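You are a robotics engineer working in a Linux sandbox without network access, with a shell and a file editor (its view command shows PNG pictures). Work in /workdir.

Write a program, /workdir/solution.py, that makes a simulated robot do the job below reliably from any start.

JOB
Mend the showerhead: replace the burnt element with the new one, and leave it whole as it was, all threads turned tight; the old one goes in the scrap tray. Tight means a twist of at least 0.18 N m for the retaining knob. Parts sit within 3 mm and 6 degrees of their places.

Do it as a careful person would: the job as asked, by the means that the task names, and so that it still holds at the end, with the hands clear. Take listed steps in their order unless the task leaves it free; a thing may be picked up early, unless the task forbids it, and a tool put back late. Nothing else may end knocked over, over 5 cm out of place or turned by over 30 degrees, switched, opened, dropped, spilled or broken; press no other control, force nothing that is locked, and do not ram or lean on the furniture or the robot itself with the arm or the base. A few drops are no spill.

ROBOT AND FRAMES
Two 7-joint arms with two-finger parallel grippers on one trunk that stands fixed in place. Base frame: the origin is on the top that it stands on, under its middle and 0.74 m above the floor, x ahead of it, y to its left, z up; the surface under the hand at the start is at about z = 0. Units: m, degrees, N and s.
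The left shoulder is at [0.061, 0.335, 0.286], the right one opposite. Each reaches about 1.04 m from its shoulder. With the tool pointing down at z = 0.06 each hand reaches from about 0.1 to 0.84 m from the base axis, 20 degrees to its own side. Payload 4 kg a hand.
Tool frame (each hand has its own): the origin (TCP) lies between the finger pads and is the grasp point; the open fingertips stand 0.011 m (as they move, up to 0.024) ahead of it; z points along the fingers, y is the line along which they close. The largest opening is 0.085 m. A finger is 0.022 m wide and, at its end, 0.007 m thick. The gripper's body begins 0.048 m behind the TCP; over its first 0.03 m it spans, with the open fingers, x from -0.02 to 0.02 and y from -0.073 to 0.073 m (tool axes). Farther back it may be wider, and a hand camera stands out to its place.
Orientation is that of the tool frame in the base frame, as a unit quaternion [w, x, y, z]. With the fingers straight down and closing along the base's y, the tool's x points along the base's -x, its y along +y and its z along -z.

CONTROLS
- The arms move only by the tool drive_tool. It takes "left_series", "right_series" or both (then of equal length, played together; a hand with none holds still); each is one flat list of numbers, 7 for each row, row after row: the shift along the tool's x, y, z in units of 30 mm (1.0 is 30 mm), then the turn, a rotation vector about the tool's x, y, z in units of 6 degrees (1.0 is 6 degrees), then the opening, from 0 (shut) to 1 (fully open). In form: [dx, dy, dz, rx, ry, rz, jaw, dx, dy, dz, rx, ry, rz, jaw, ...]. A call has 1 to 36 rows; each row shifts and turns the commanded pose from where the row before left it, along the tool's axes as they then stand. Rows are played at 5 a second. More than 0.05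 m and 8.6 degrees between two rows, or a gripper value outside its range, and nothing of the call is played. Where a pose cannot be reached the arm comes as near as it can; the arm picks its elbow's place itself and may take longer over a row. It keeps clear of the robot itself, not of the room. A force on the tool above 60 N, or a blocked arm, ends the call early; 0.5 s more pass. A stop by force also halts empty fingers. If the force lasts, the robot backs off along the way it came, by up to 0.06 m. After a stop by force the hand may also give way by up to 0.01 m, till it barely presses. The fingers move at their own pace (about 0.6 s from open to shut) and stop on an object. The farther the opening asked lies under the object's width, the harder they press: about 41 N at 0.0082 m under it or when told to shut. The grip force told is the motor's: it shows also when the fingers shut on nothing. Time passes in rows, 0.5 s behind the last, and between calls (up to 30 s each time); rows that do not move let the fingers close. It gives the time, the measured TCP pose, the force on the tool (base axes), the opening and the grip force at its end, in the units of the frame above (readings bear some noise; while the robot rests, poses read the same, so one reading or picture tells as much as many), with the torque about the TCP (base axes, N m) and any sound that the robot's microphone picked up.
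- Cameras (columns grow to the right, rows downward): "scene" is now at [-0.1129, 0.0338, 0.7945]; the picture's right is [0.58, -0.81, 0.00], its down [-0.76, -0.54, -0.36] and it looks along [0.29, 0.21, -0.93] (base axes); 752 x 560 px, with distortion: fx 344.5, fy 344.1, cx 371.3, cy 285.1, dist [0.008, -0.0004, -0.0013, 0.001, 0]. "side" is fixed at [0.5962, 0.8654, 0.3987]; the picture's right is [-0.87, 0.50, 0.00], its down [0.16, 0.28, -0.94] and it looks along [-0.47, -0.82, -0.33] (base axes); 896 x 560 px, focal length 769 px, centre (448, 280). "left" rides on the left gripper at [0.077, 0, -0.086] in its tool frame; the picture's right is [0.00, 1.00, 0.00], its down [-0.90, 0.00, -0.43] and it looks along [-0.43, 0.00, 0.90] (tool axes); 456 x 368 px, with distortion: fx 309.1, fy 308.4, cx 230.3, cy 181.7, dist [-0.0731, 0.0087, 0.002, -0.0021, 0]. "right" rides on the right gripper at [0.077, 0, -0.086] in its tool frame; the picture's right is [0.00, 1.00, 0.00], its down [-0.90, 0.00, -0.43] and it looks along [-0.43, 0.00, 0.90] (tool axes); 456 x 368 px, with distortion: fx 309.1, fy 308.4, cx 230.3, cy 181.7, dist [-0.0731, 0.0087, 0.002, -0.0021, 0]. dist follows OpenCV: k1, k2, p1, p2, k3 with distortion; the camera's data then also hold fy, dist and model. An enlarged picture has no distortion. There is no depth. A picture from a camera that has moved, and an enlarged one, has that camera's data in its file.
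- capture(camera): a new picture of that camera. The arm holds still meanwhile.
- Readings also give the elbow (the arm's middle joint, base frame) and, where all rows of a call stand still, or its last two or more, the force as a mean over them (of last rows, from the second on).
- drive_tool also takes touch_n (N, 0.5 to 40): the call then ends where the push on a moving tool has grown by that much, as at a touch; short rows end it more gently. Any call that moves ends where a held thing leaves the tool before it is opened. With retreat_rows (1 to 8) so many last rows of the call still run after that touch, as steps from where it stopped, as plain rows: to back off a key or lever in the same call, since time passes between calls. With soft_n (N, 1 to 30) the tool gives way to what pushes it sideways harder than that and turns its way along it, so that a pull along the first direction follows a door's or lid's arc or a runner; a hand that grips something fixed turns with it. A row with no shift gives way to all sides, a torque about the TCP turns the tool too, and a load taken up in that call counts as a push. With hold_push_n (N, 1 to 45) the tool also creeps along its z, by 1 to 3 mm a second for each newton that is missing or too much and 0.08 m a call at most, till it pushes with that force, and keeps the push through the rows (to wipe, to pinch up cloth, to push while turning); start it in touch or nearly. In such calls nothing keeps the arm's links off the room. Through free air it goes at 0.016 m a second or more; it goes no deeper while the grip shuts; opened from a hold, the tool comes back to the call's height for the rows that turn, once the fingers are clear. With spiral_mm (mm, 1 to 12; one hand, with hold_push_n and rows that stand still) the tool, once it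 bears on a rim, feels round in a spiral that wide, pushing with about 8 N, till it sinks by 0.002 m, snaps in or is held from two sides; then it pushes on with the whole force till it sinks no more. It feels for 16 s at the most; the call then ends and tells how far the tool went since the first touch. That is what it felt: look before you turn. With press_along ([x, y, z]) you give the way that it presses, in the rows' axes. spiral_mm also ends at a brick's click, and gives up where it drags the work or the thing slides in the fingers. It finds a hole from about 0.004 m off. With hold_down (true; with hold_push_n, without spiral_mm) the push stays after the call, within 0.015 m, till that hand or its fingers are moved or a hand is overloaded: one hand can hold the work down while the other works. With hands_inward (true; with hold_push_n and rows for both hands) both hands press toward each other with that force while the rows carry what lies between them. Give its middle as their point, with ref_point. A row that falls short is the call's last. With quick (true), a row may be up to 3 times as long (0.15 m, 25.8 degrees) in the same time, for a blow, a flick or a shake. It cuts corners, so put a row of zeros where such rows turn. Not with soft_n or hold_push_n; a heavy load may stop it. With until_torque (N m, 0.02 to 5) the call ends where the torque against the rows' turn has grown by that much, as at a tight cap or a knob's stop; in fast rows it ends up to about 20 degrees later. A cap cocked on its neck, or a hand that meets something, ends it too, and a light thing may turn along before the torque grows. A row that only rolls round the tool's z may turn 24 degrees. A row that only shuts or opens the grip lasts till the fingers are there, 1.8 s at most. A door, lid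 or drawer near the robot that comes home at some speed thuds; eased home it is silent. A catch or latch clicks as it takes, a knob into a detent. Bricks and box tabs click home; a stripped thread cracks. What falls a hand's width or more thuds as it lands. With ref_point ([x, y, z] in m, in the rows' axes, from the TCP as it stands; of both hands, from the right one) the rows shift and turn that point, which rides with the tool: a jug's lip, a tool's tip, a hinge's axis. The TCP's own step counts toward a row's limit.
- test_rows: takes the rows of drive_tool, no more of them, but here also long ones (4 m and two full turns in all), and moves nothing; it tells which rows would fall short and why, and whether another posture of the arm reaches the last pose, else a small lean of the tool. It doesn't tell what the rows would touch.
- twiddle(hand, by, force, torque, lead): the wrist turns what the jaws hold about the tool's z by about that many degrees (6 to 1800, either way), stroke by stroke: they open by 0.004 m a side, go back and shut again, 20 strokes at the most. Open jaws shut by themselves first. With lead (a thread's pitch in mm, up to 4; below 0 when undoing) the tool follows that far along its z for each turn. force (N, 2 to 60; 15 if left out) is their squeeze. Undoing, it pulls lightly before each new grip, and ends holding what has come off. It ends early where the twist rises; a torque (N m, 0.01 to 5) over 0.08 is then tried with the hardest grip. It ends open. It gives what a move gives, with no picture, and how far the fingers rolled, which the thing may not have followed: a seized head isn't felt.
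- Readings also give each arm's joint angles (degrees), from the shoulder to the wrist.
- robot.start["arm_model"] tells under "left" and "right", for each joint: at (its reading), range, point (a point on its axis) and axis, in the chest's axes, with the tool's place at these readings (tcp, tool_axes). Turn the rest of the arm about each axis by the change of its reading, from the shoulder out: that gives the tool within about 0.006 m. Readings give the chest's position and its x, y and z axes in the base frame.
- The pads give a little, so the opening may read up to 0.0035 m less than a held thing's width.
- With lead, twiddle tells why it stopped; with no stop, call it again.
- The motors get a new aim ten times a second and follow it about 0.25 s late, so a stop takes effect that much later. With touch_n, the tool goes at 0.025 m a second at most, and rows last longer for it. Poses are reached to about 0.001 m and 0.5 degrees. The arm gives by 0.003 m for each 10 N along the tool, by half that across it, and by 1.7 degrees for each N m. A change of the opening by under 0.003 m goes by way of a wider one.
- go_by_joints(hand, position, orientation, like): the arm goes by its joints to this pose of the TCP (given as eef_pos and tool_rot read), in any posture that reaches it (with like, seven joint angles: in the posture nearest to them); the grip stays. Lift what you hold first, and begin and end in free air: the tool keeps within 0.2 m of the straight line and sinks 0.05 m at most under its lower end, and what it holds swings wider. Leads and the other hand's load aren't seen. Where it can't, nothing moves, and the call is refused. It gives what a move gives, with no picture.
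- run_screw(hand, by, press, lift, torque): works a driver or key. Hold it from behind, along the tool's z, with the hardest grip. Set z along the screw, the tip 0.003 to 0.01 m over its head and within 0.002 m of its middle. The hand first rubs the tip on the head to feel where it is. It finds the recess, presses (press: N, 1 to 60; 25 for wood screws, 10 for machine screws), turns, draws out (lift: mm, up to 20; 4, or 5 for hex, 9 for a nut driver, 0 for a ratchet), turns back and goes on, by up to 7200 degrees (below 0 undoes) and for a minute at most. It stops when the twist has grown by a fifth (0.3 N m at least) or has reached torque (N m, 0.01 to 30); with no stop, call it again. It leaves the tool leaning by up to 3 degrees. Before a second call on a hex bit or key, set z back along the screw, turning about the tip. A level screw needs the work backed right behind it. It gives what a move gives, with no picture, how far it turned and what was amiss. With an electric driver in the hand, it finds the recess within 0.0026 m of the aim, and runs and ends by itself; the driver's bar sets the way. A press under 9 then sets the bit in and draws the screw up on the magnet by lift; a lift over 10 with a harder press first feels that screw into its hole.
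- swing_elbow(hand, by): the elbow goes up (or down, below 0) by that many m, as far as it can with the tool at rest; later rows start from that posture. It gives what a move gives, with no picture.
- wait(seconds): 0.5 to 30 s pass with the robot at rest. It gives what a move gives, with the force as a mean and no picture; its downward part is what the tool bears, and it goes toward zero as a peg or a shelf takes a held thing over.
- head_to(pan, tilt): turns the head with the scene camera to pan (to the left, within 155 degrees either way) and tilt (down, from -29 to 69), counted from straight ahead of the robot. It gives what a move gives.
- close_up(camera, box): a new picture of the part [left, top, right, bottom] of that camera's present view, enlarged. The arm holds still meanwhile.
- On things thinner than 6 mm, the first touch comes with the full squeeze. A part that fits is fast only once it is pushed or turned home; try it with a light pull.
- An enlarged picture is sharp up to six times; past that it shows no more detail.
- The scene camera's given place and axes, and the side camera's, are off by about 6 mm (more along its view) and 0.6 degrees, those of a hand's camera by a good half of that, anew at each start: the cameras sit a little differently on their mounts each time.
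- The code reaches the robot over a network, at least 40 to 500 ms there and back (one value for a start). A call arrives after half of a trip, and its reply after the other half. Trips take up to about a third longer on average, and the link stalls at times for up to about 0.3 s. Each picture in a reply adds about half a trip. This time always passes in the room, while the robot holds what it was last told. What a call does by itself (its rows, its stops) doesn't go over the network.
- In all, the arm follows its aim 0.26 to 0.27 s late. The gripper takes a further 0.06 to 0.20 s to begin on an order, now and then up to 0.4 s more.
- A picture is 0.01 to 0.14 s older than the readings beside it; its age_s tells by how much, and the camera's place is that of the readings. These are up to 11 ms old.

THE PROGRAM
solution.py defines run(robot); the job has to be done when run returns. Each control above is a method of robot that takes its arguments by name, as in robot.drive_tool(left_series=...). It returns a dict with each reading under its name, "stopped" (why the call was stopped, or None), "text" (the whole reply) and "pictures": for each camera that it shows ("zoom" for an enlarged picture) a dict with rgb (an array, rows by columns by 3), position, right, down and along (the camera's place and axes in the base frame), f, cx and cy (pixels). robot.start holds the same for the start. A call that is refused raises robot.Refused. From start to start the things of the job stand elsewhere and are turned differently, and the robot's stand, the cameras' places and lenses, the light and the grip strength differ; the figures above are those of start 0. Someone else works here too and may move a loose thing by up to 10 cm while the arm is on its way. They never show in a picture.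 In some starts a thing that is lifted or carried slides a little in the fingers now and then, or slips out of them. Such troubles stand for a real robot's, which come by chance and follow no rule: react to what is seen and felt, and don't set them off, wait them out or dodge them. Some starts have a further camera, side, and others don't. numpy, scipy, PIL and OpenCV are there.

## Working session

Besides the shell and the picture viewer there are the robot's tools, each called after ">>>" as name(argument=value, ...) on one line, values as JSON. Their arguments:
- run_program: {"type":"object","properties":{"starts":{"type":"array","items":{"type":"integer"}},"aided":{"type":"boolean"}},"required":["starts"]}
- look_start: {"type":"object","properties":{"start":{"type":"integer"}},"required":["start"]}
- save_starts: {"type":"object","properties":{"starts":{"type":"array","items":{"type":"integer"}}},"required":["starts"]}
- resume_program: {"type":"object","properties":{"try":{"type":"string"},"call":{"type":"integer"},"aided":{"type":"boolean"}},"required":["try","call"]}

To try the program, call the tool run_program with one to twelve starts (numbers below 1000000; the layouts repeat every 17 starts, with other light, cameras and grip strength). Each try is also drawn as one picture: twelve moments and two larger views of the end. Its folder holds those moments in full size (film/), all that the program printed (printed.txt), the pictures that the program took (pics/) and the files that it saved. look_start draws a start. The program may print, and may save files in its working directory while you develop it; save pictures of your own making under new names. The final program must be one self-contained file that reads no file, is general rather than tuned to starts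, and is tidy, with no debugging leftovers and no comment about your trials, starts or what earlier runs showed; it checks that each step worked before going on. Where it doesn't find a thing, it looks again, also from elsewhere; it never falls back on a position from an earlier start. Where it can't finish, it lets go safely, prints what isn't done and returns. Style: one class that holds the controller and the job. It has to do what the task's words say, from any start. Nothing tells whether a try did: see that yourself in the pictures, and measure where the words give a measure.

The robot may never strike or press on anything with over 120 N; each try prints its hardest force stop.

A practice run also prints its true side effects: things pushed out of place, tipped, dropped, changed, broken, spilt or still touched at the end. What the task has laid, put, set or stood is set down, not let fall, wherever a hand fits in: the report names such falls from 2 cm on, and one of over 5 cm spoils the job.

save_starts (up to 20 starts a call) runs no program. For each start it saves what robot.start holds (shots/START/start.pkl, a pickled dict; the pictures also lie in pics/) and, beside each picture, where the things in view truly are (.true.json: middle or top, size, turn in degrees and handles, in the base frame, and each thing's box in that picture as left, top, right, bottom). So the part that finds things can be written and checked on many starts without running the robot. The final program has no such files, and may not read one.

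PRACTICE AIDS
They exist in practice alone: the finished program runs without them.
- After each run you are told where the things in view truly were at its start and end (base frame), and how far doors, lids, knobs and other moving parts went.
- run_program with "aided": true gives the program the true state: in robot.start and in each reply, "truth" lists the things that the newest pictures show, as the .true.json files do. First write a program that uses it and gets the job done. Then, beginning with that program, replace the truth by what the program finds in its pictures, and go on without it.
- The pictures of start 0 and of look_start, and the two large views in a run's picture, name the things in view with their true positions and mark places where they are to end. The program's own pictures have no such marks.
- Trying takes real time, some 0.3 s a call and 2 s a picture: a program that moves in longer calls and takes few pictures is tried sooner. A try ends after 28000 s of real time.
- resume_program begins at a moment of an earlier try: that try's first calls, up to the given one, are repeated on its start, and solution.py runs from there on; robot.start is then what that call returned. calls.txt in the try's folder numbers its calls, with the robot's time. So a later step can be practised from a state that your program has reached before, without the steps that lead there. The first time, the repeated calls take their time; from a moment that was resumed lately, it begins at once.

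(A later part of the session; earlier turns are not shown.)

>>> run_program(starts=[69,70,71,72,73,74,75,76,77,78,79,80], aided=true)

```text
start 69: the program ran to its end; ended at 425 s after 198 calls; force stops 0; side effects: none; picture: runs/023_start69/film.png
truly, at the start (base frame, m): shower body middle [0.279, -0.052, 0.064], turned -150.0 degrees; spray rose middle [0.248, -0.07, 0.091], turned -150.0 degrees; new element middle [0.162, 0.221, 0.026], turned -37.0 degrees; retaining knob middle [0.248, -0.07, 0.125], turned -150.0 degrees; shower scrap top [0.188, -0.278, 0.004], turned -89.0 degrees; leaflet middle [0.58, -0.007, 0.133], turned -90.0 degrees; small yellow t-shirt middle [0.374, -0.403, 0.021]; small orange t-shirt middle [0.379, 0.28, 0.023]; green lead middle [0.412, -0.554, 0.002]; bean cup middle [0.88, -0.02, 0.168], turned 0.0 degrees; blue lead middle [0.462, -0.612, 0.002]; green plug middle [0.298, -0.535, 0.006], turned -77.0 degrees; blue plug middle [0.348, -0.593, 0.006], turned -75.0 degrees; green plug middle [0.298, -0.573, 0.006], turned -79.0 degrees; blue plug middle [0.348, -0.631, 0.006], turned 86.0 degrees; spares tray middle [0.2, 0.17, 0.011], turned -90.0 degrees
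truly, at the end (base frame, m): shower body middle [0.278, -0.052, 0.064], turned -149.0 degrees; spray rose middle [0.247, -0.07, 0.091], turned -149.0 degrees; new element middle [0.162, 0.221, 0.026], turned -37.0 degrees; retaining knob middle [0.247, -0.07, 0.132], turned -141.0 degrees; shower scrap top [0.188, -0.278, 0.004], turned -89.0 degrees; blue plug middle [0.348, -0.593, 0.006], turned -75.0 degrees; green plug middle [0.298, -0.573, 0.006], turned -79.0 degrees; green plug middle [0.298, -0.535, 0.006], turned -77.0 degrees; black plug middle [0.348, 0.491, 0.006], turned -70.0 degrees; blue plug middle [0.348, -0.631, 0.006], turned 86.0 degrees; green lead middle [0.412, -0.554, 0.002]; yellow lead middle [0.412, 0.53, 0.002]; white plug middle [0.298, -0.65, 0.006], turned 89.0 degrees; black plug middle [0.348, 0.453, 0.006], turned -75.0 degrees; small yellow t-shirt middle [0.374, -0.403, 0.021]; red plug middle [0.298, 0.433, 0.006], turned -84.0 degrees
91 Trouble: the right arm was stopped: the held thing left the tool.
143 Trouble: the knob could not be found.
196 Trouble: the knob could not be found.
END 1 of 11

start 70: the program ran to its end; ended at 726 s after 364 calls; force stops 0; side effects: none; picture: runs/023_start70/film.png
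truly, at the start (base frame, m): shower body middle [0.255, -0.097, 0.064], turned -146.0 degrees; spray rose middle [0.226, -0.117, 0.091], turned -146.0 degrees; new element middle [0.204, 0.25, 0.022], turned 43.0 degrees; retaining knob middle [0.226, -0.117, 0.125], turned -146.0 degrees; shower scrap top [0.211, -0.294, 0.004], turned -102.0 degrees; small yellow t-shirt middle [0.374, -0.453, 0.021]; leaflet middle [0.563, -0.154, 0.133], turned -89.0 degrees; green lead middle [0.412, -0.604, 0.002]; small orange t-shirt middle [0.379, 0.23, 0.023]; maize cup middle [0.88, 0.08, 0.168], turned 0.0 degrees; blue lead middle [0.462, -0.662, 0.002]; green plug middle [0.298, -0.585, 0.006], turned -77.0 degrees; blue plug middle [0.348, -0.643, 0.006], turned -75.0 degrees; bean cup middle [0.88, -0.07, 0.168], turned 0.0 degrees; green plug middle [0.298, -0.623, 0.006], turned -79.0 degrees; blue plug middle [0.348, -0.681, 0.006], turned 86.0 degrees
truly, at the end (base frame, m): shower body middle [0.256, -0.1, 0.064], turned -145.0 degrees; heating chamber middle [0.361, 0.065, 0.024], turned -40.0 degrees; strainer disc middle [0.065, 0.114, 0.008], turned -104.0 degrees; spray rose middle [0.395, -0.162, 0.025], turned -170.0 degrees; new element middle [0.226, -0.12, 0.052], turned 19.0 degrees; retaining knob middle [0.325, -0.21, 0.009], turned 156.0 degrees; burnt element middle [0.206, -0.279, 0.026], turned -156.0 degrees; shower scrap top [0.211, -0.294, 0.004], turned -102.0 degrees; green plug middle [0.298, -0.585, 0.006], turned -77.0 degrees; small yellow t-shirt middle [0.374, -0.453, 0.021]; yellow plug middle [0.298, 0.499, 0.006], turned -80.0 degrees; green plug middle [0.298, -0.623, 0.006], turned -79.0 degrees; blue plug middle [0.348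, -0.643, 0.006], turned -75.0 degrees; green lead middle [0.412, -0.604, 0.002]; yellow plug middle [0.298, 0.461, 0.006], turned 69.0 degrees; black plug middle [0.348, 0.441, 0.006], turned -70.0 degrees
87 Trouble: the right arm was stopped: the held thing left the tool.
161 Trouble: the right arm was stopped: the held thing left the tool.
178 Trouble: the right arm was stopped: the held thing left the tool.
257 Trouble: the right arm was stopped: the held thing left the tool.
309 Trouble: the chamber could not be found.
362 Trouble: the chamber could not be found.
END 7 of 11

start 71: the program ran to its end; ended at 559 s after 258 calls; force stops 0; side effects: none; picture: runs/023_start71/film.png
truly, at the start (base frame, m): shower body middle [0.209, 0.107, 0.064], turned -164.0 degrees; spray rose middle [0.175, 0.098, 0.091], turned -164.0 degrees; new element middle [0.217, 0.225, 0.022], turned 133.0 degrees; retaining knob middle [0.175, 0.098, 0.125], turned -164.0 degrees; shower scrap top [0.257, -0.089, 0.004], turned -106.0 degrees; small orange t-shirt middle [0.429, 0.43, 0.023]; leaflet middle [0.592, 0.078, 0.133], turned -72.0 degrees; red plug middle [0.348, 0.545, 0.006], turned 55.0 degrees; red lead middle [0.463, 0.564, 0.002]; red plug middle [0.348, 0.583, 0.006], turned -84.0 degrees; black plug middle [0.398, 0.603, 0.006], turned -75.0 degrees; spares tray middle [0.249, 0.356, 0.011], turned -101.0 degrees; black lead middle [0.512, 0.622, 0.002]; black plug middle [0.398, 0.641, 0.006], turned -70.0 degrees; scrap tray middle [0.257, -0.089, 0.011], turned -106.0 degrees; yellow plug middle [0.348, 0.661, 0.006], turned 69.0 degrees
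truly, at the end (base frame, m): shower body middle [0.21, 0.107, 0.064], turned -165.0 degrees; spray rose middle [0.175, 0.098, 0.091], turned -163.0 degrees; new element middle [0.217, 0.225, 0.022], turned 133.0 degrees; retaining knob middle [0.361, 0.0, 0.009], turned 44.0 degrees; shower scrap top [0.257, -0.089, 0.004], turned -106.0 degrees; red plug middle [0.348, 0.545, 0.006], turned 55.0 degrees; red plug middle [0.348, 0.583, 0.006], turned -84.0 degrees; white plug middle [0.348, -0.5, 0.006], turned 89.0 degrees; black plug middle [0.398, 0.603, 0.006], turned -75.0 degrees; blue plug middle [0.398, -0.481, 0.006], turned 86.0 degrees; black plug middle [0.398, 0.641, 0.006], turned -70.0 degrees; yellow plug middle [0.348, 0.661, 0.006], turned 69.0 degrees; small orange t-shirt middle [0.429, 0.43, 0.023]; blue plug middle [0.398, -0.443, 0.006], turned -75.0 degrees; red lead middle [0.463, 0.564, 0.002]; green plug middle [0.348, -0.423, 0.006], turned -79.0 degrees
92 Trouble: the right arm was stopped: the held thing left the tool.
151 Trouble: the right arm was stopped: the held thing left the tool.
203 Trouble: the rose could not be found.
256 Trouble: the rose could not be found.
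END 2 of 11

start 72: the program ran to its end; ended at 450 s after 243 calls; force stops 0; side effects: none; picture: runs/023_start72/film.png
truly, at the start (base frame, m): shower body middle [0.313, -0.088, 0.064], turned -155.0 degrees; spray rose middle [0.28, -0.103, 0.091], turned -155.0 degrees; new element middle [0.237, 0.16, 0.026], turned -145.0 degrees; retaining knob middle [0.28, -0.103, 0.125], turned -155.0 degrees; shower scrap top [0.227, -0.286, 0.004], turned -96.0 degrees; leaflet middle [0.576, -0.139, 0.133], turned -93.0 degrees; small yellow t-shirt middle [0.374, -0.453, 0.021]; small orange t-shirt middle [0.379, 0.23, 0.023]; green lead middle [0.412, -0.604, 0.002]; maize cup middle [0.88, 0.08, 0.168], turned 0.0 degrees; blue lead middle [0.462, -0.662, 0.002]; blue plug middle [0.348, -0.643, 0.006], turned -75.0 degrees; green plug middle [0.298, -0.585, 0.006], turned -77.0 degrees; bean cup middle [0.88, -0.07, 0.168], turned 0.0 degrees; green plug middle [0.298, -0.623, 0.006], turned -79.0 degrees; blue plug middle [0.348, -0.681, 0.006], turned 86.0 degrees
truly, at the end (base frame, m): shower body middle [0.313, -0.089, 0.064], turned -155.0 degrees; heating chamber middle [0.283, -0.087, 0.115], turned -175.0 degrees; strainer disc middle [0.135, -0.103, 0.008], turned -173.0 degrees; spray rose middle [0.392, -0.203, 0.025], turned -151.0 degrees; new element middle [0.237, 0.16, 0.026], turned -145.0 degrees; retaining knob middle [0.392, -0.158, 0.047], turned 164.0 degrees; burnt element middle [0.28, -0.105, 0.052], turned -155.0 degrees; shower scrap top [0.227, -0.286, 0.004], turned -96.0 degrees; green plug middle [0.298, -0.585, 0.006], turned -77.0 degrees; small yellow t-shirt middle [0.374, -0.453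, 0.021]; green plug middle [0.298, -0.623, 0.006], turned -79.0 degrees; blue plug middle [0.348, -0.643, 0.006], turned -75.0 degrees; green lead middle [0.412, -0.604, 0.002]; black plug middle [0.348, 0.441, 0.006], turned -70.0 degrees; yellow lead middle [0.412, 0.48, 0.002]; blue plug middle [0.348, -0.681, 0.006], turned 86.0 degrees
94 Trouble: the left arm was stopped: the held thing left the tool.
136 Trouble: the left arm was stopped: the held thing left the tool.
188 Trouble: the chamber could not be found.
241 Trouble: the chamber could not be found.
END 4 of 11

start 73: the program ran to its end; ended at 381 s after 173 calls; force stops 0; side effects: none; picture: runs/023_start73/film.png
truly, at the start (base frame, m): shower body middle [0.15, 0.158, 0.064], turned 157.0 degrees; spray rose middle [0.117, 0.172, 0.091], turned 157.0 degrees; new element middle [0.266, 0.512, 0.022], turned -116.0 degrees; retaining knob middle [0.117, 0.172, 0.125], turned 157.0 degrees; shower scrap top [0.245, -0.078, 0.004], turned -91.0 degrees; small orange t-shirt middle [0.429, 0.48, 0.023]; red lead middle [0.463, 0.614, 0.002]; red plug middle [0.348, 0.595, 0.006], turned 55.0 degrees; black plug middle [0.398, 0.653, 0.006], turned -75.0 degrees; red plug middle [0.348, 0.633, 0.006], turned -84.0 degrees; black lead middle [0.512, 0.672, 0.002]; black plug middle [0.398, 0.691, 0.006], turned -70.0 degrees; yellow plug middle [0.348, 0.711, 0.006], turned 69.0 degrees; yellow lead middle [0.462, 0.73, 0.002]; spares tray middle [0.25, 0.37, 0.011], turned -90.0 degrees; scrap tray middle [0.245, -0.078, 0.011], turned -91.0 degrees
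truly, at the end (base frame, m): shower body middle [0.149, 0.156, 0.064], turned 157.0 degrees; heating chamber middle [0.116, 0.17, 0.056], turned 157.0 degrees; strainer disc middle [0.116, 0.17, 0.09], turned 157.0 degrees; spray rose middle [0.292, 0.182, 0.025], turned 151.0 degrees; new element middle [0.266, 0.512, 0.022], turned -116.0 degrees; retaining knob middle [0.212, 0.246, 0.009], turned 40.0 degrees; shower scrap top [0.245, -0.078, 0.004], turned -91.0 degrees; red plug middle [0.348, 0.595, 0.006], turned 55.0 degrees; small orange t-shirt middle [0.429, 0.48, 0.023]; red plug middle [0.348, 0.633, 0.006], turned -84.0 degrees; black plug middle [0.398, 0.653, 0.006], turned -75.0 degrees; white plug middle [0.348, -0.45, 0.006], turned 89.0 degrees; blue plug middle [0.398, -0.431, 0.006], turned 86.0 degrees; black plug middle [0.398, 0.691, 0.006], turned -70.0 degrees; red lead middle [0.463, 0.614, 0.002]; yellow plug middle [0.348, 0.711, 0.006], turned 69.0 degrees
106 Trouble: the right arm was stopped: the held thing left the tool.
119 Trouble: the right arm was stopped: the held thing left the tool.
132 Trouble: the right arm was stopped: the held thing left the tool.
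161 Trouble: the fingers met something on the way down to the chamber.
165 Trouble: the fingers met something on the way down to the chamber.
169 Trouble: the fingers met something on the way down to the chamber.
END 4 of 11

start 74: the program ran to its end; ended at 416 s after 200 calls; force stops 0; side effects: none; picture: runs/023_start74/film.png
truly, at the start (base frame, m): shower body middle [0.182, 0.018, 0.064], turned -161.0 degrees; spray rose middle [0.148, 0.007, 0.091], turned -161.0 degrees; new element middle [0.056, 0.24, 0.022], turned 126.0 degrees; retaining knob middle [0.148, 0.007, 0.125], turned -161.0 degrees; shower scrap top [0.211, -0.191, 0.004], turned -94.0 degrees; small orange t-shirt middle [0.379, 0.33, 0.023]; leaflet middle [0.538, -0.034, 0.133], turned -89.0 degrees; red lead middle [0.413, 0.464, 0.002]; red plug middle [0.298, 0.445, 0.006], turned 55.0 degrees; spares tray middle [0.219, 0.229, 0.011], turned -84.0 degrees; black lead middle [0.462, 0.522, 0.002]; small yellow t-shirt middle [0.374, -0.353, 0.021]; black plug middle [0.348, 0.503, 0.006], turned -75.0 degrees; red plug middle [0.298, 0.483, 0.006], turned -84.0 degrees; scrap tray middle [0.211, -0.191, 0.011], turned -94.0 degrees; black plug middle [0.348, 0.541, 0.006], turned -70.0 degrees
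truly, at the end (base frame, m): shower body middle [0.182, 0.016, 0.064], turned -163.0 degrees; spray rose middle [0.148, 0.005, 0.091], turned -163.0 degrees; new element middle [0.056, 0.24, 0.022], turned 126.0 degrees; retaining knob middle [0.148, 0.005, 0.132], turned -175.0 degrees; shower scrap top [0.211, -0.191, 0.004], turned -94.0 degrees; blue plug middle [0.348, -0.543, 0.006], turned -75.0 degrees; blue plug middle [0.348, -0.581, 0.006], turned 86.0 degrees; black plug middle [0.348, 0.541, 0.006], turned -70.0 degrees; yellow plug middle [0.298, 0.561, 0.006], turned 69.0 degrees; green plug middle [0.298, -0.523, 0.006], turned -79.0 degrees; black plug middle [0.348, 0.503, 0.006], turned -75.0 degrees; white plug middle [0.298, -0.6, 0.006], turned 89.0 degrees; yellow plug middle [0.298, 0.599, 0.006], turned -80.0 degrees; green plug middle [0.298, -0.485, 0.006], turned -77.0 degrees; red plug middle [0.298, 0.483, 0.006], turned -84.0 degrees; yellow lead middle [0.412, 0.58, 0.002]
92 Trouble: the left arm was stopped: the held thing left the tool.
145 Trouble: the knob could not be found.
198 Trouble: the knob could not be found.
END 1 of 11

start 75: the program ran to its end; ended at 506 s after 270 calls; force stops 0; side effects: shower burnt was dropped, not set down; picture: runs/023_start75/film.png
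truly, at the start (base frame, m): shower body middle [0.232, -0.089, 0.064], turned -133.0 degrees; spray rose middle [0.208, -0.115, 0.091], turned -133.0 degrees; new element middle [0.203, 0.141, 0.026], turned 161.0 degrees; retaining knob middle [0.208, -0.115, 0.125], turned -133.0 degrees; shower scrap top [0.226, -0.293, 0.004], turned -84.0 degrees; green lead middle [0.412, -0.604, 0.002]; blue lead middle [0.462, -0.662, 0.002]; blue plug middle [0.348, -0.643, 0.006], turned -75.0 degrees; small yellow t-shirt middle [0.374, -0.453, 0.021]; blue plug middle [0.348, -0.681, 0.006], turned 86.0 degrees; leaflet middle [0.603, -0.088, 0.133], turned -88.0 degrees; green plug middle [0.298, -0.585, 0.006], turned -77.0 degrees; green plug middle [0.298, -0.623, 0.006], turned -79.0 degrees; white plug middle [0.298, -0.7, 0.006], turned 89.0 degrees; small orange t-shirt middle [0.379, 0.23, 0.023]
truly, at the end (base frame, m): shower body middle [0.233, -0.091, 0.064], turned -133.0 degrees; heating chamber middle [0.065, 0.102, 0.026], turned -99.0 degrees; strainer disc middle [0.376, -0.259, 0.008], turned -176.0 degrees; spray rose middle [0.39, -0.114, 0.025], turned -155.0 degrees; new element middle [0.203, 0.141, 0.026], turned 161.0 degrees; retaining knob middle [0.321, -0.19, 0.009], turned -126.0 degrees; burnt element middle [0.194, -0.143, 0.079], turned 50.0 degrees; shower scrap top [0.226, -0.293, 0.004], turned -84.0 degrees; green plug middle [0.298, -0.585, 0.006], turned -77.0 degrees; small yellow t-shirt middle [0.374, -0.453, 0.021]; green plug middle [0.298, -0.623, 0.006], turned -79.0 degrees; blue plug middle [0.348, -0.643, 0.006], turned -75.0 degrees; green lead middle [0.412, -0.604, 0.002]; black plug middle [0.348, 0.441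, 0.006], turned -70.0 degrees; yellow lead middle [0.412, 0.48, 0.002]; blue plug middle [0.348, -0.681, 0.006], turned 86.0 degrees
106 Trouble: the right arm was stopped: the held thing left the tool.
163 Trouble: the right arm was stopped: the held thing left the tool.
215 Trouble: the burnt element could not be found.
268 Trouble: the burnt element could not be found.
END 5 of 11

start 76: the program ran to its end; ended at 450 s after 218 calls; force stops 0; side effects: none; picture: runs/023_start76/film.png
truly, at the start (base frame, m): shower body middle [0.226, 0.009, 0.064], turned 147.0 degrees; spray rose middle [0.196, 0.029, 0.091], turned 147.0 degrees; new element middle [0.158, 0.154, 0.022], turned 157.0 degrees; retaining knob middle [0.196, 0.029, 0.125], turned 147.0 degrees; shower scrap top [0.255, -0.2, 0.004], turned -97.0 degrees; small orange t-shirt middle [0.429, 0.33, 0.023]; leaflet middle [0.643, -0.044, 0.133], turned -95.0 degrees; spares tray middle [0.267, 0.231, 0.011], turned -88.0 degrees; red lead middle [0.463, 0.464, 0.002]; small yellow t-shirt middle [0.424, -0.353, 0.021]; scrap tray middle [0.255, -0.2, 0.011], turned -97.0 degrees; red plug middle [0.348, 0.445, 0.006], turned 55.0 degrees; black plug middle [0.398, 0.503, 0.006], turned -75.0 degrees; red plug middle [0.348, 0.483, 0.006], turned -84.0 degrees; black lead middle [0.512, 0.522, 0.002]; black plug middle [0.398, 0.541, 0.006], turned -70.0 degrees
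truly, at the end (base frame, m): shower body middle [0.226, 0.01, 0.064], turned 149.0 degrees; spray rose middle [0.195, 0.028, 0.091], turned 149.0 degrees; new element middle [0.158, 0.154, 0.022], turned 157.0 degrees; retaining knob middle [0.567, 0.221, 0.009], turned -140.0 degrees; shower scrap top [0.255, -0.2, 0.004], turned -97.0 degrees; yellow plug middle [0.348, 0.561, 0.006], turned 69.0 degrees; green plug middle [0.348, -0.523, 0.006], turned -79.0 degrees; yellow plug middle [0.348, 0.599, 0.006], turned -80.0 degrees; white plug middle [0.348, -0.6, 0.006], turned 89.0 degrees; blue plug middle [0.398, -0.543, 0.006], turned -75.0 degrees; black plug middle [0.398, 0.541, 0.006], turned -70.0 degrees; blue plug middle [0.398, -0.581, 0.006], turned 86.0 degrees; green plug middle [0.348, -0.485, 0.006], turned -77.0 degrees; red plug middle [0.348, 0.483, 0.006], turned -84.0 degrees; black plug middle [0.398, 0.503, 0.006], turned -75.0 degrees; red plug middle [0.348, 0.445, 0.006], turned 55.0 degrees
111 Trouble: the right arm was stopped: the held thing left the tool.
163 Trouble: the knob could not be found.
216 Trouble: the knob could not be found.
END 1 of 11

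start 77: the program ran to its end; ended at 467 s after 228 calls; force stops 0; side effects: none; picture: runs/023_start77/film.png
truly, at the start (base frame, m): shower body middle [0.098, 0.127, 0.064], turned 179.0 degrees; spray rose middle [0.062, 0.128, 0.091], turned 179.0 degrees; new element middle [0.26, 0.016, 0.022], turned -167.0 degrees; retaining knob middle [0.062, 0.128, 0.125], turned 179.0 degrees; shower scrap top [0.177, -0.184, 0.004], turned -77.0 degrees; black lead middle [0.462, 0.572, 0.002]; yellow lead middle [0.412, 0.63, 0.002]; red lead middle [0.413, 0.514, 0.002]; black plug middle [0.348, 0.591, 0.006], turned -70.0 degrees; black plug middle [0.348, 0.553, 0.006], turned -75.0 degrees; leaflet middle [0.593, -0.008, 0.133], turned -91.0 degrees; yellow plug middle [0.298, 0.611, 0.006], turned 69.0 degrees; red plug middle [0.298, 0.533, 0.006], turned -84.0 degrees; yellow plug middle [0.298, 0.649, 0.006], turned -80.0 degrees; red plug middle [0.298, 0.495, 0.006], turned 55.0 degrees; small orange t-shirt middle [0.379, 0.38, 0.023]
truly, at the end (base frame, m): shower body middle [0.098, 0.128, 0.064], turned -180.0 degrees; spray rose middle [0.062, 0.128, 0.091], turned -180.0 degrees; new element middle [0.26, 0.016, 0.022], turned -167.0 degrees; retaining knob middle [0.087, 0.094, 0.12], turned 34.0 degrees; shower scrap top [0.177, -0.184, 0.004], turned -77.0 degrees; black plug middle [0.348, 0.553, 0.006], turned -75.0 degrees; black plug middle [0.348, 0.591, 0.006], turned -70.0 degrees; blue plug middle [0.348, -0.531, 0.006], turned 86.0 degrees; white plug middle [0.298, -0.55, 0.006], turned 89.0 degrees; red plug middle [0.298, 0.533, 0.006], turned -84.0 degrees; yellow plug middle [0.298, 0.611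, 0.006], turned 69.0 degrees; blue plug middle [0.348, -0.493, 0.006], turned -75.0 degrees; red plug middle [0.298, 0.495, 0.006], turned 55.0 degrees; green plug middle [0.298, -0.473, 0.006], turned -79.0 degrees; yellow plug middle [0.298, 0.649, 0.006], turned -80.0 degrees; red lead middle [0.413, 0.514, 0.002]
120 Trouble: the right arm was stopped: the held thing left the tool.
173 Trouble: the knob could not be found.
226 Trouble: the knob could not be found.
END 1 of 11

start 78: the program ran to its end; ended at 617 s after 321 calls; force stops 0; side effects: shower burnt was dropped, not set down; picture: runs/023_start78/film.png
truly, at the start (base frame, m): shower body middle [0.22, -0.053, 0.064], turned -158.0 degrees; spray rose middle [0.187, -0.067, 0.091], turned -158.0 degrees; new element middle [0.208, 0.161, 0.026], turned -27.0 degrees; retaining knob middle [0.187, -0.067, 0.125], turned -158.0 degrees; shower scrap top [0.25, -0.256, 0.004], turned -89.0 degrees; leaflet middle [0.596, -0.058, 0.133], turned -92.0 degrees; small yellow t-shirt middle [0.424, -0.403, 0.021]; scrap tray middle [0.25, -0.256, 0.011], turned -89.0 degrees; small orange t-shirt middle [0.429, 0.28, 0.023]; green plug middle [0.348, -0.535, 0.006], turned -77.0 degrees; spares tray middle [0.244, 0.182, 0.011], turned -72.0 degrees
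truly, at the end (base frame, m): shower body middle [0.222, -0.056, 0.064], turned -156.0 degrees; heating chamber middle [0.219, 0.051, 0.026], turned -154.0 degrees; strainer disc middle [0.09, 0.131, 0.008], turned -134.0 degrees; spray rose middle [0.37, -0.134, 0.025], turned 171.0 degrees; new element middle [0.208, 0.161, 0.026], turned -27.0 degrees; retaining knob middle [0.16, 0.081, 0.009], turned 113.0 degrees; burnt element middle [0.207, -0.098, 0.052], turned -158.0 degrees; shower scrap top [0.25, -0.256, 0.004], turned -89.0 degrees; green plug middle [0.348, -0.573, 0.006], turned -79.0 degrees; yellow plug middle [0.348, 0.549, 0.006], turned -80.0 degrees; green plug middle [0.348, -0.535, 0.006], turned -77.0 degrees; yellow plug middle [0.348, 0.511, 0.006], turned 69.0 degrees; blue plug middle [0.398, -0.593, 0.006], turned -75.0 degrees; black plug middle [0.398, 0.491, 0.006], turned -70.0 degrees; white plug middle [0.348, -0.65, 0.006], turned 89.0 degrees; blue plug middle [0.398, -0.631, 0.006], turned 86.0 degrees
82 Trouble: the right arm was stopped: the held thing left the tool.
157 Trouble: the right arm was stopped: the held thing left the tool.
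170 Trouble: the right arm was stopped: the held thing left the tool.
214 Trouble: the right arm was stopped: the held thing left the tool.
266 Trouble: the burnt element could not be found.
319 Trouble: the burnt element could not be found.
END 5 of 11

start 79: the program ran to its end; ended at 643 s after 307 calls; force stops 0; side effects: none; picture: runs/023_start79/film.png
truly, at the start (base frame, m): shower body middle [0.226, -0.109, 0.064], turned -162.0 degrees; spray rose middle [0.192, -0.121, 0.091], turned -162.0 degrees; new element middle [0.159, 0.086, 0.026], turned -135.0 degrees; retaining knob middle [0.192, -0.121, 0.125], turned -162.0 degrees; shower scrap top [0.207, -0.305, 0.004], turned -97.0 degrees; leaflet middle [0.539, -0.156, 0.133], turned -87.0 degrees; small yellow t-shirt middle [0.374, -0.453, 0.021]; green plug middle [0.298, -0.585, 0.006], turned -77.0 degrees; green lead middle [0.412, -0.604, 0.002]; green plug middle [0.298, -0.623, 0.006], turned -79.0 degrees; blue plug middle [0.348, -0.643, 0.006], turned -75.0 degrees; blue plug middle [0.348, -0.681, 0.006], turned 86.0 degrees; blue lead middle [0.462, -0.662, 0.002]; white plug middle [0.298, -0.7, 0.006], turned 89.0 degrees; scrap tray middle [0.207, -0.305, 0.011], turned -97.0 degrees
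truly, at the end (base frame, m): shower body middle [0.223, -0.108, 0.064], turned -161.0 degrees; spray rose middle [0.188, -0.119, 0.091], turned -161.0 degrees; new element middle [0.189, -0.119, 0.052], turned -154.0 degrees; retaining knob middle [0.189, -0.119, 0.125], turned -119.0 degrees; burnt element middle [0.208, -0.311, 0.026], turned 139.0 degrees; shower scrap top [0.207, -0.305, 0.004], turned -97.0 degrees; green plug middle [0.298, -0.585, 0.006], turned -77.0 degrees; small yellow t-shirt middle [0.374, -0.453, 0.021]; yellow plug middle [0.298, 0.499, 0.006], turned -80.0 degrees; green plug middle [0.298, -0.623, 0.006], turned -79.0 degrees; blue plug middle [0.348, -0.643, 0.006], turned -75.0 degrees; green lead middle [0.412, -0.604, 0.002]; yellow plug middle [0.298, 0.461, 0.006], turned 69.0 degrees; black plug middle [0.348, 0.441, 0.006], turned -70.0 degrees; yellow lead middle [0.412, 0.48, 0.002]; blue plug middle [0.348, -0.681, 0.006], turned 86.0 degrees
89 Trouble: the right arm was stopped: the held thing left the tool.
117 Trouble: the right arm was stopped: the held thing left the tool.
196 Trouble: the right arm was stopped: the held thing left the tool.
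219 Trouble: the right arm was stopped: the held thing left the tool.
END 11 of 11

start 80: the program ran to its end; ended at 519 s after 275 calls; force stops 0; side effects: shower burnt was dropped, not set down; picture: runs/023_start80/film.png
truly, at the start (base frame, m): shower body middle [0.212, -0.084, 0.064], turned -176.0 degrees; spray rose middle [0.176, -0.087, 0.091], turned -176.0 degrees; new element middle [0.222, 0.055, 0.022], turned 6.0 degrees; retaining knob middle [0.176, -0.087, 0.125], turned -176.0 degrees; shower scrap top [0.249, -0.264, 0.004], turned -93.0 degrees; small yellow t-shirt middle [0.424, -0.403, 0.021]; green lead middle [0.462, -0.554, 0.002]; green plug middle [0.348, -0.535, 0.006], turned -77.0 degrees; blue plug middle [0.398, -0.593, 0.006], turned -75.0 degrees; green plug middle [0.348, -0.573, 0.006], turned -79.0 degrees; blue lead middle [0.512, -0.612, 0.002]; blue plug middle [0.398, -0.631, 0.006], turned 86.0 degrees; leaflet middle [0.649, -0.048, 0.133], turned -94.0 degrees; white plug middle [0.348, -0.65, 0.006], turned 89.0 degrees; scrap tray middle [0.249, -0.264, 0.011], turned -93.0 degrees; small orange t-shirt middle [0.429, 0.28, 0.023]
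truly, at the end (base frame, m): shower body middle [0.21, -0.086, 0.064], turned -176.0 degrees; heating chamber middle [0.449, 0.036, 0.026], turned -137.0 degrees; strainer disc middle [0.379, -0.195, 0.008], turned -160.0 degrees; spray rose middle [0.344, 0.061, 0.025], turned -147.0 degrees; new element middle [0.222, 0.055, 0.022], turned 6.0 degrees; retaining knob middle [0.452, 0.179, 0.01], turned 102.0 degrees; burnt element middle [0.247, -0.305, 0.02], turned 25.0 degrees; shower scrap top [0.251, -0.265, 0.004], turned -93.0 degrees; yellow plug middle [0.348, 0.549, 0.006], turned -80.0 degrees; green plug middle [0.348, -0.573, 0.006], turned -79.0 degrees; green plug middle [0.348, -0.535, 0.006], turned -77.0 degrees; yellow plug middle [0.348, 0.511, 0.006], turned 69.0 degrees; blue plug middle [0.398, -0.593, 0.006], turned -75.0 degrees; black plug middle [0.398, 0.491, 0.006], turned -70.0 degrees; white plug middle [0.348, -0.65, 0.006], turned 89.0 degrees; blue plug middle [0.398, -0.631, 0.006], turned 86.0 degrees
93 Trouble: the left arm was stopped: the held thing left the tool.
111 Trouble: the left arm was stopped: the held thing left the tool.
168 Trouble: the left arm was stopped: the held thing left the tool.
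220 Trouble: the burnt element could not be found.
273 Trouble: the burnt element could not be found.
END 5 of 11
```

```bash
cd /workdir; grep -h "" s1.txt | grep -c OK; grep FAIL s1.txt | cut -c1-220; grep -c OK s2.txt; grep FAIL s2.txt | cut -c1-220; for n in $(seq 69 80); do grep DROP runs/023_start$n/log.txt | sed "s/^/$n /" | cut -c1-260; done
```

```text
73
44 map 33 body step 2 [0.125 0.221] 5 None 206 0.0054 FAIL Trouble: neither hand can get at the showerhead. Trouble: the right hand can not get at the showerhead. Not done: take off the rose; take off the strainer
45 map 39 body step 5 [0.051 0.211] -18 None 265 0.0034 FAIL Trouble: neither hand can get at the showerhead. Trouble: the right hand can not get at the showerhead. Not done: move the burnt element to the scrap tray
72 map 39 body step 8 [0.12 0.21] -34 None 412 0.0034 FAIL Trouble: neither hand can get at the showerhead. Trouble: the right hand can not get at the showerhead. Not done: put on the strainer; put on the rose; sc
85 map 34 body step 1 [0.063 0.208] -48 None 47 0.0723 FAIL Trouble: neither hand can get at the showerhead. Trouble: the right hand can not get at the showerhead. Not done: unscrew the knob; take off the rose; tak
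90 map 32 body step 4 [0.197 0.153] 23 right 299 0.0342 FAIL Trouble: neither hand can get at the new element. Not done: put on the new element; put on the chamb
99 map 39 body step 5 [0.102 0.21 ] -17 None 265 0.0034 FAIL Trouble: neither hand can get at the showerhead. Trouble: the right hand can not get at the showerhead. Not done: move the burnt element to the scrap tray
102 map 27 body step 2 [ 0.11 -0.05] 33 None 503 0.0018 FAIL Trouble: the left hand can not get at the showerhead. Trouble: the right hand can not get at the showerhead. Not done: put on the rose; screw the knob tight.
77
159 map 38 knob step 10 [ 0.077 -0.018  0.   ] left 390 0.0272 FAIL Trouble: neither hand can get at the knob. Not done: screw the knob tight.
164 map 30 new element step 6 [0.119 0.209 0.   ] right 299 0.0257 FAIL Trouble: neither hand can get at the new element. Not done: put on the new element; put on the chamb
69  91  248.3 DROP knob step 1 from [ 264.4 -122.2  174.3] rod [247.  -70.3] {'centre': [0.247, -0.07, 0.132], 'size': [0.032, 0.032, 0.018], 'yaw': -141.0, 'tilt': 0, 'foot_top_z': [0.123, 0.142]}
70  87  243.5 DROP knob step 1 from [ 226.1 -117.9  139. ] rod [ 226.4 -117.2] {'centre': [0.226, -0.117, 0.132], 'size': [0.032, 0.032, 0.018], 'yaw': -83.0, 'tilt': 0, 'foot_top_z': [0.123, 0.142]}
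70 161  371.3 DROP strainer step 3 from [ 64.4 114.7  97.8] rod [ 227.3 -119.5] {'centre': [0.065, 0.114, 0.008], 'size': [0.086, 0.086, 0.016], 'yaw': -104.0, 'tilt': 0, 'foot_top_z': [0.0, 0.016]}
70 178  401.1 DROP chamber step 4 from [326.3  68.8  90.5] rod [ 227.7 -120.2] {'centre': [0.327, 0.151, 0.029], 'size': [0.048, 0.048, 0.052], 'yaw': 88.0, 'tilt': 174, 'foot_top_z': [-0.001, 0.058]}
70 257  535.6 DROP chamber step 7 from [283.5  37.  153.5] rod [ 226.8 -120.6] {'centre': [0.361, 0.065, 0.024], 'size': [0.048, 0.048, 0.052], 'yaw': -40.0, 'tilt': 90, 'foot_top_z': [-0.007, 0.055]}
71  92  242.0 DROP knob step 1 from [174.9  97.8 138.2] rod [174.9  97.7] {'centre': [0.175, 0.098, 0.132], 'size': [0.032, 0.032, 0.018], 'yaw': -159.0, 'tilt': 0, 'foot_top_z': [0.123, 0.142]}
71 151  332.6 DROP rose step 2 from [252.6  54.6 157.3] rod [175.4  97.5] {'centre': [0.175, 0.098, 0.091], 'size': [0.11, 0.11, 0.05], 'yaw': -163.0, 'tilt': 0, 'foot_top_z': [0.066, 0.116]}
72  94  239.6 DROP knob step 1 from [286.2 -71.4 172.4] rod [ 279.8 -104.9] {'centre': [0.285, -0.061, 0.113], 'size': [0.032, 0.032, 0.018], 'yaw': 160.0, 'tilt': 180, 'foot_top_z': [0.104, 0.122]}
72 136  302.8 DROP chamber step 4 from [307.2   0.1 156.3] rod [ 280.  -105.5] {'centre': [0.283, -0.087, 0.115], 'size': [0.048, 0.048, 0.052], 'yaw': -175.0, 'tilt': 63, 'foot_top_z': [0.073, 0.157]}
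73 106  267.1 DROP knob step 1 from [210.3 207.1 176. ] rod [117.  170.9] {'centre': [0.212, 0.246, 0.009], 'size': [0.032, 0.032, 0.018], 'yaw': 40.0, 'tilt': 0, 'foot_top_z': [0.0, 0.018]}
73 119  285.9 DROP rose step 2 from [333.8 223.3 152.5] rod [117.4 169.8] {'centre': [0.292, 0.182, 0.025], 'size': [0.11, 0.11, 0.05], 'yaw': 151.0, 'tilt': 0, 'foot_top_z': [0.0, 0.05]}
73 132  306.0 DROP strainer step 3 from [189.  198.3 161.9] rod [116.8 168.5] {'centre': [0.117, 0.17, 0.09], 'size': [0.086, 0.086, 0.016], 'yaw': 157.0, 'tilt': 0, 'foot_top_z': [0.082, 0.098]}
74  92  248.5 DROP knob step 1 from [255.7 -48.6 171.5] rod [148.3   4.8] {'centre': [0.148, 0.005, 0.132], 'size': [0.032, 0.032, 0.018], 'yaw': -175.0, 'tilt': 0, 'foot_top_z': [0.123, 0.142]}
75 106  253.9 DROP rose step 2 from [ 389.9 -114.7   12.5] rod [ 209.4 -115.7] {'centre': [0.39, -0.114, 0.025], 'size': [0.11, 0.11, 0.05], 'yaw': -155.0, 'tilt': 0, 'foot_top_z': [0.0, 0.05]}
75 163  349.3 DROP burnt element step 5 from [ 224.6 -226.5  154.7] rod [ 209.2 -116.5] {'centre': [0.194, -0.143, 0.079], 'size': [0.032, 0.032, 0.044], 'yaw': 50.0, 'tilt': 141, 'foot_top_z': [0.05, 0.108]}
76 111  289.0 DROP knob step 1 from [241.8  50.3 174.4] rod [195.2  28.9] {'centre': [0.567, 0.221, 0.009], 'size': [0.032, 0.032, 0.018], 'yaw': -140.0, 'tilt': 0, 'foot_top_z': [0.0, 0.018]}
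77 120  304.2 DROP knob step 1 from [139.4  39.  172.7] rod [ 61.6 128. ] {'centre': [0.087, 0.094, 0.12], 'size': [0.032, 0.032, 0.018], 'yaw': 34.0, 'tilt': 90, 'foot_top_z': [0.098, 0.142]}
78  82  227.9 DROP knob step 1 from [186.5 -67.  139.4] rod [186.6 -67.9] {'centre': [0.187, -0.068, 0.133], 'size': [0.032, 0.032, 0.018], 'yaw': -108.0, 'tilt': 0, 'foot_top_z': [0.123, 0.142]}
78 157  347.4 DROP strainer step 3 from [ 89.1 131.2  13.3] rod [187.3 -69. ] {'centre': [0.09, 0.131, 0.008], 'size': [0.086, 0.086, 0.016], 'yaw': -134.0, 'tilt': 0, 'foot_top_z': [0.0, 0.016]}
78 170  370.4 DROP chamber step 4 from [188.4 -69.9 129. ] rod [187.3 -69.1] {'centre': [0.188, -0.069, 0.056], 'size': [0.048, 0.048, 0.052], 'yaw': -157.0, 'tilt': 0, 'foot_top_z': [0.03, 0.082]}
78 214  442.5 DROP burnt element step 5 from [ 203.2 -119.9  154.4] rod [188.2 -70.3] {'centre': [0.207, -0.098, 0.052], 'size': [0.032, 0.032, 0.044], 'yaw': -158.0, 'tilt': 0, 'foot_top_z': [0.03, 0.074]}
79  89  232.7 DROP knob step 1 from [ 239.4 -157.7  173.2] rod [ 191.7 -120.1] {'centre': [0.369, -0.24, 0.009], 'size': [0.032, 0.032, 0.018], 'yaw': -178.0, 'tilt': 0, 'foot_top_z': [0.0, 0.018]}
79 117  276.6 DROP strainer step 3 from [ 541.9 -522.4   95.4] rod [ 191.2 -119.3] {'centre': [0.542, -0.523, 0.008], 'size': [0.086, 0.086, 0.016], 'yaw': 121.0, 'tilt': 0, 'foot_top_z': [0.0, 0.016]}
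79 196  406.9 DROP chamber step 7 from [ 190.7 -119.8  110.5] rod [ 190.  -119.8] {'centre': [0.19, -0.12, 0.056], 'size': [0.048, 0.048, 0.052], 'yaw': -162.0, 'tilt': 0, 'foot_top_z': [0.03, 0.082]}
79 219  436.0 DROP strainer step 8 from [ 189.6 -118.5  130.5] rod [ 190.5 -119.4] {'centre': [0.19, -0.12, 0.09], 'size': [0.086, 0.086, 0.016], 'yaw': -159.0, 'tilt': 0, 'foot_top_z': [0.082, 0.098]}
80  93  239.9 DROP knob step 1 from [265.    5.  174.1] rod [177.1 -87.8] {'centre': [0.452, 0.179, 0.01], 'size': [0.032, 0.032, 0.018], 'yaw': 102.0, 'tilt': 5, 'foot_top_z': [-0.001, 0.021]}
80 111  262.8 DROP rose step 2 from [345.2  55.5  24.3] rod [176.9 -88.6] {'centre': [0.344, 0.061, 0.025], 'size': [0.11, 0.11, 0.05], 'yaw': -147.0, 'tilt': 0, 'foot_top_z': [0.0, 0.05]}
80 168  357.2 DROP burnt element step 5 from [ 221.5 -197.5  155.4] rod [174.9 -89.8] {'centre': [0.247, -0.305, 0.02], 'size': [0.032, 0.032, 0.044], 'yaw': 25.0, 'tilt': 90, 'foot_top_z': [-0.002, 0.042]}
```

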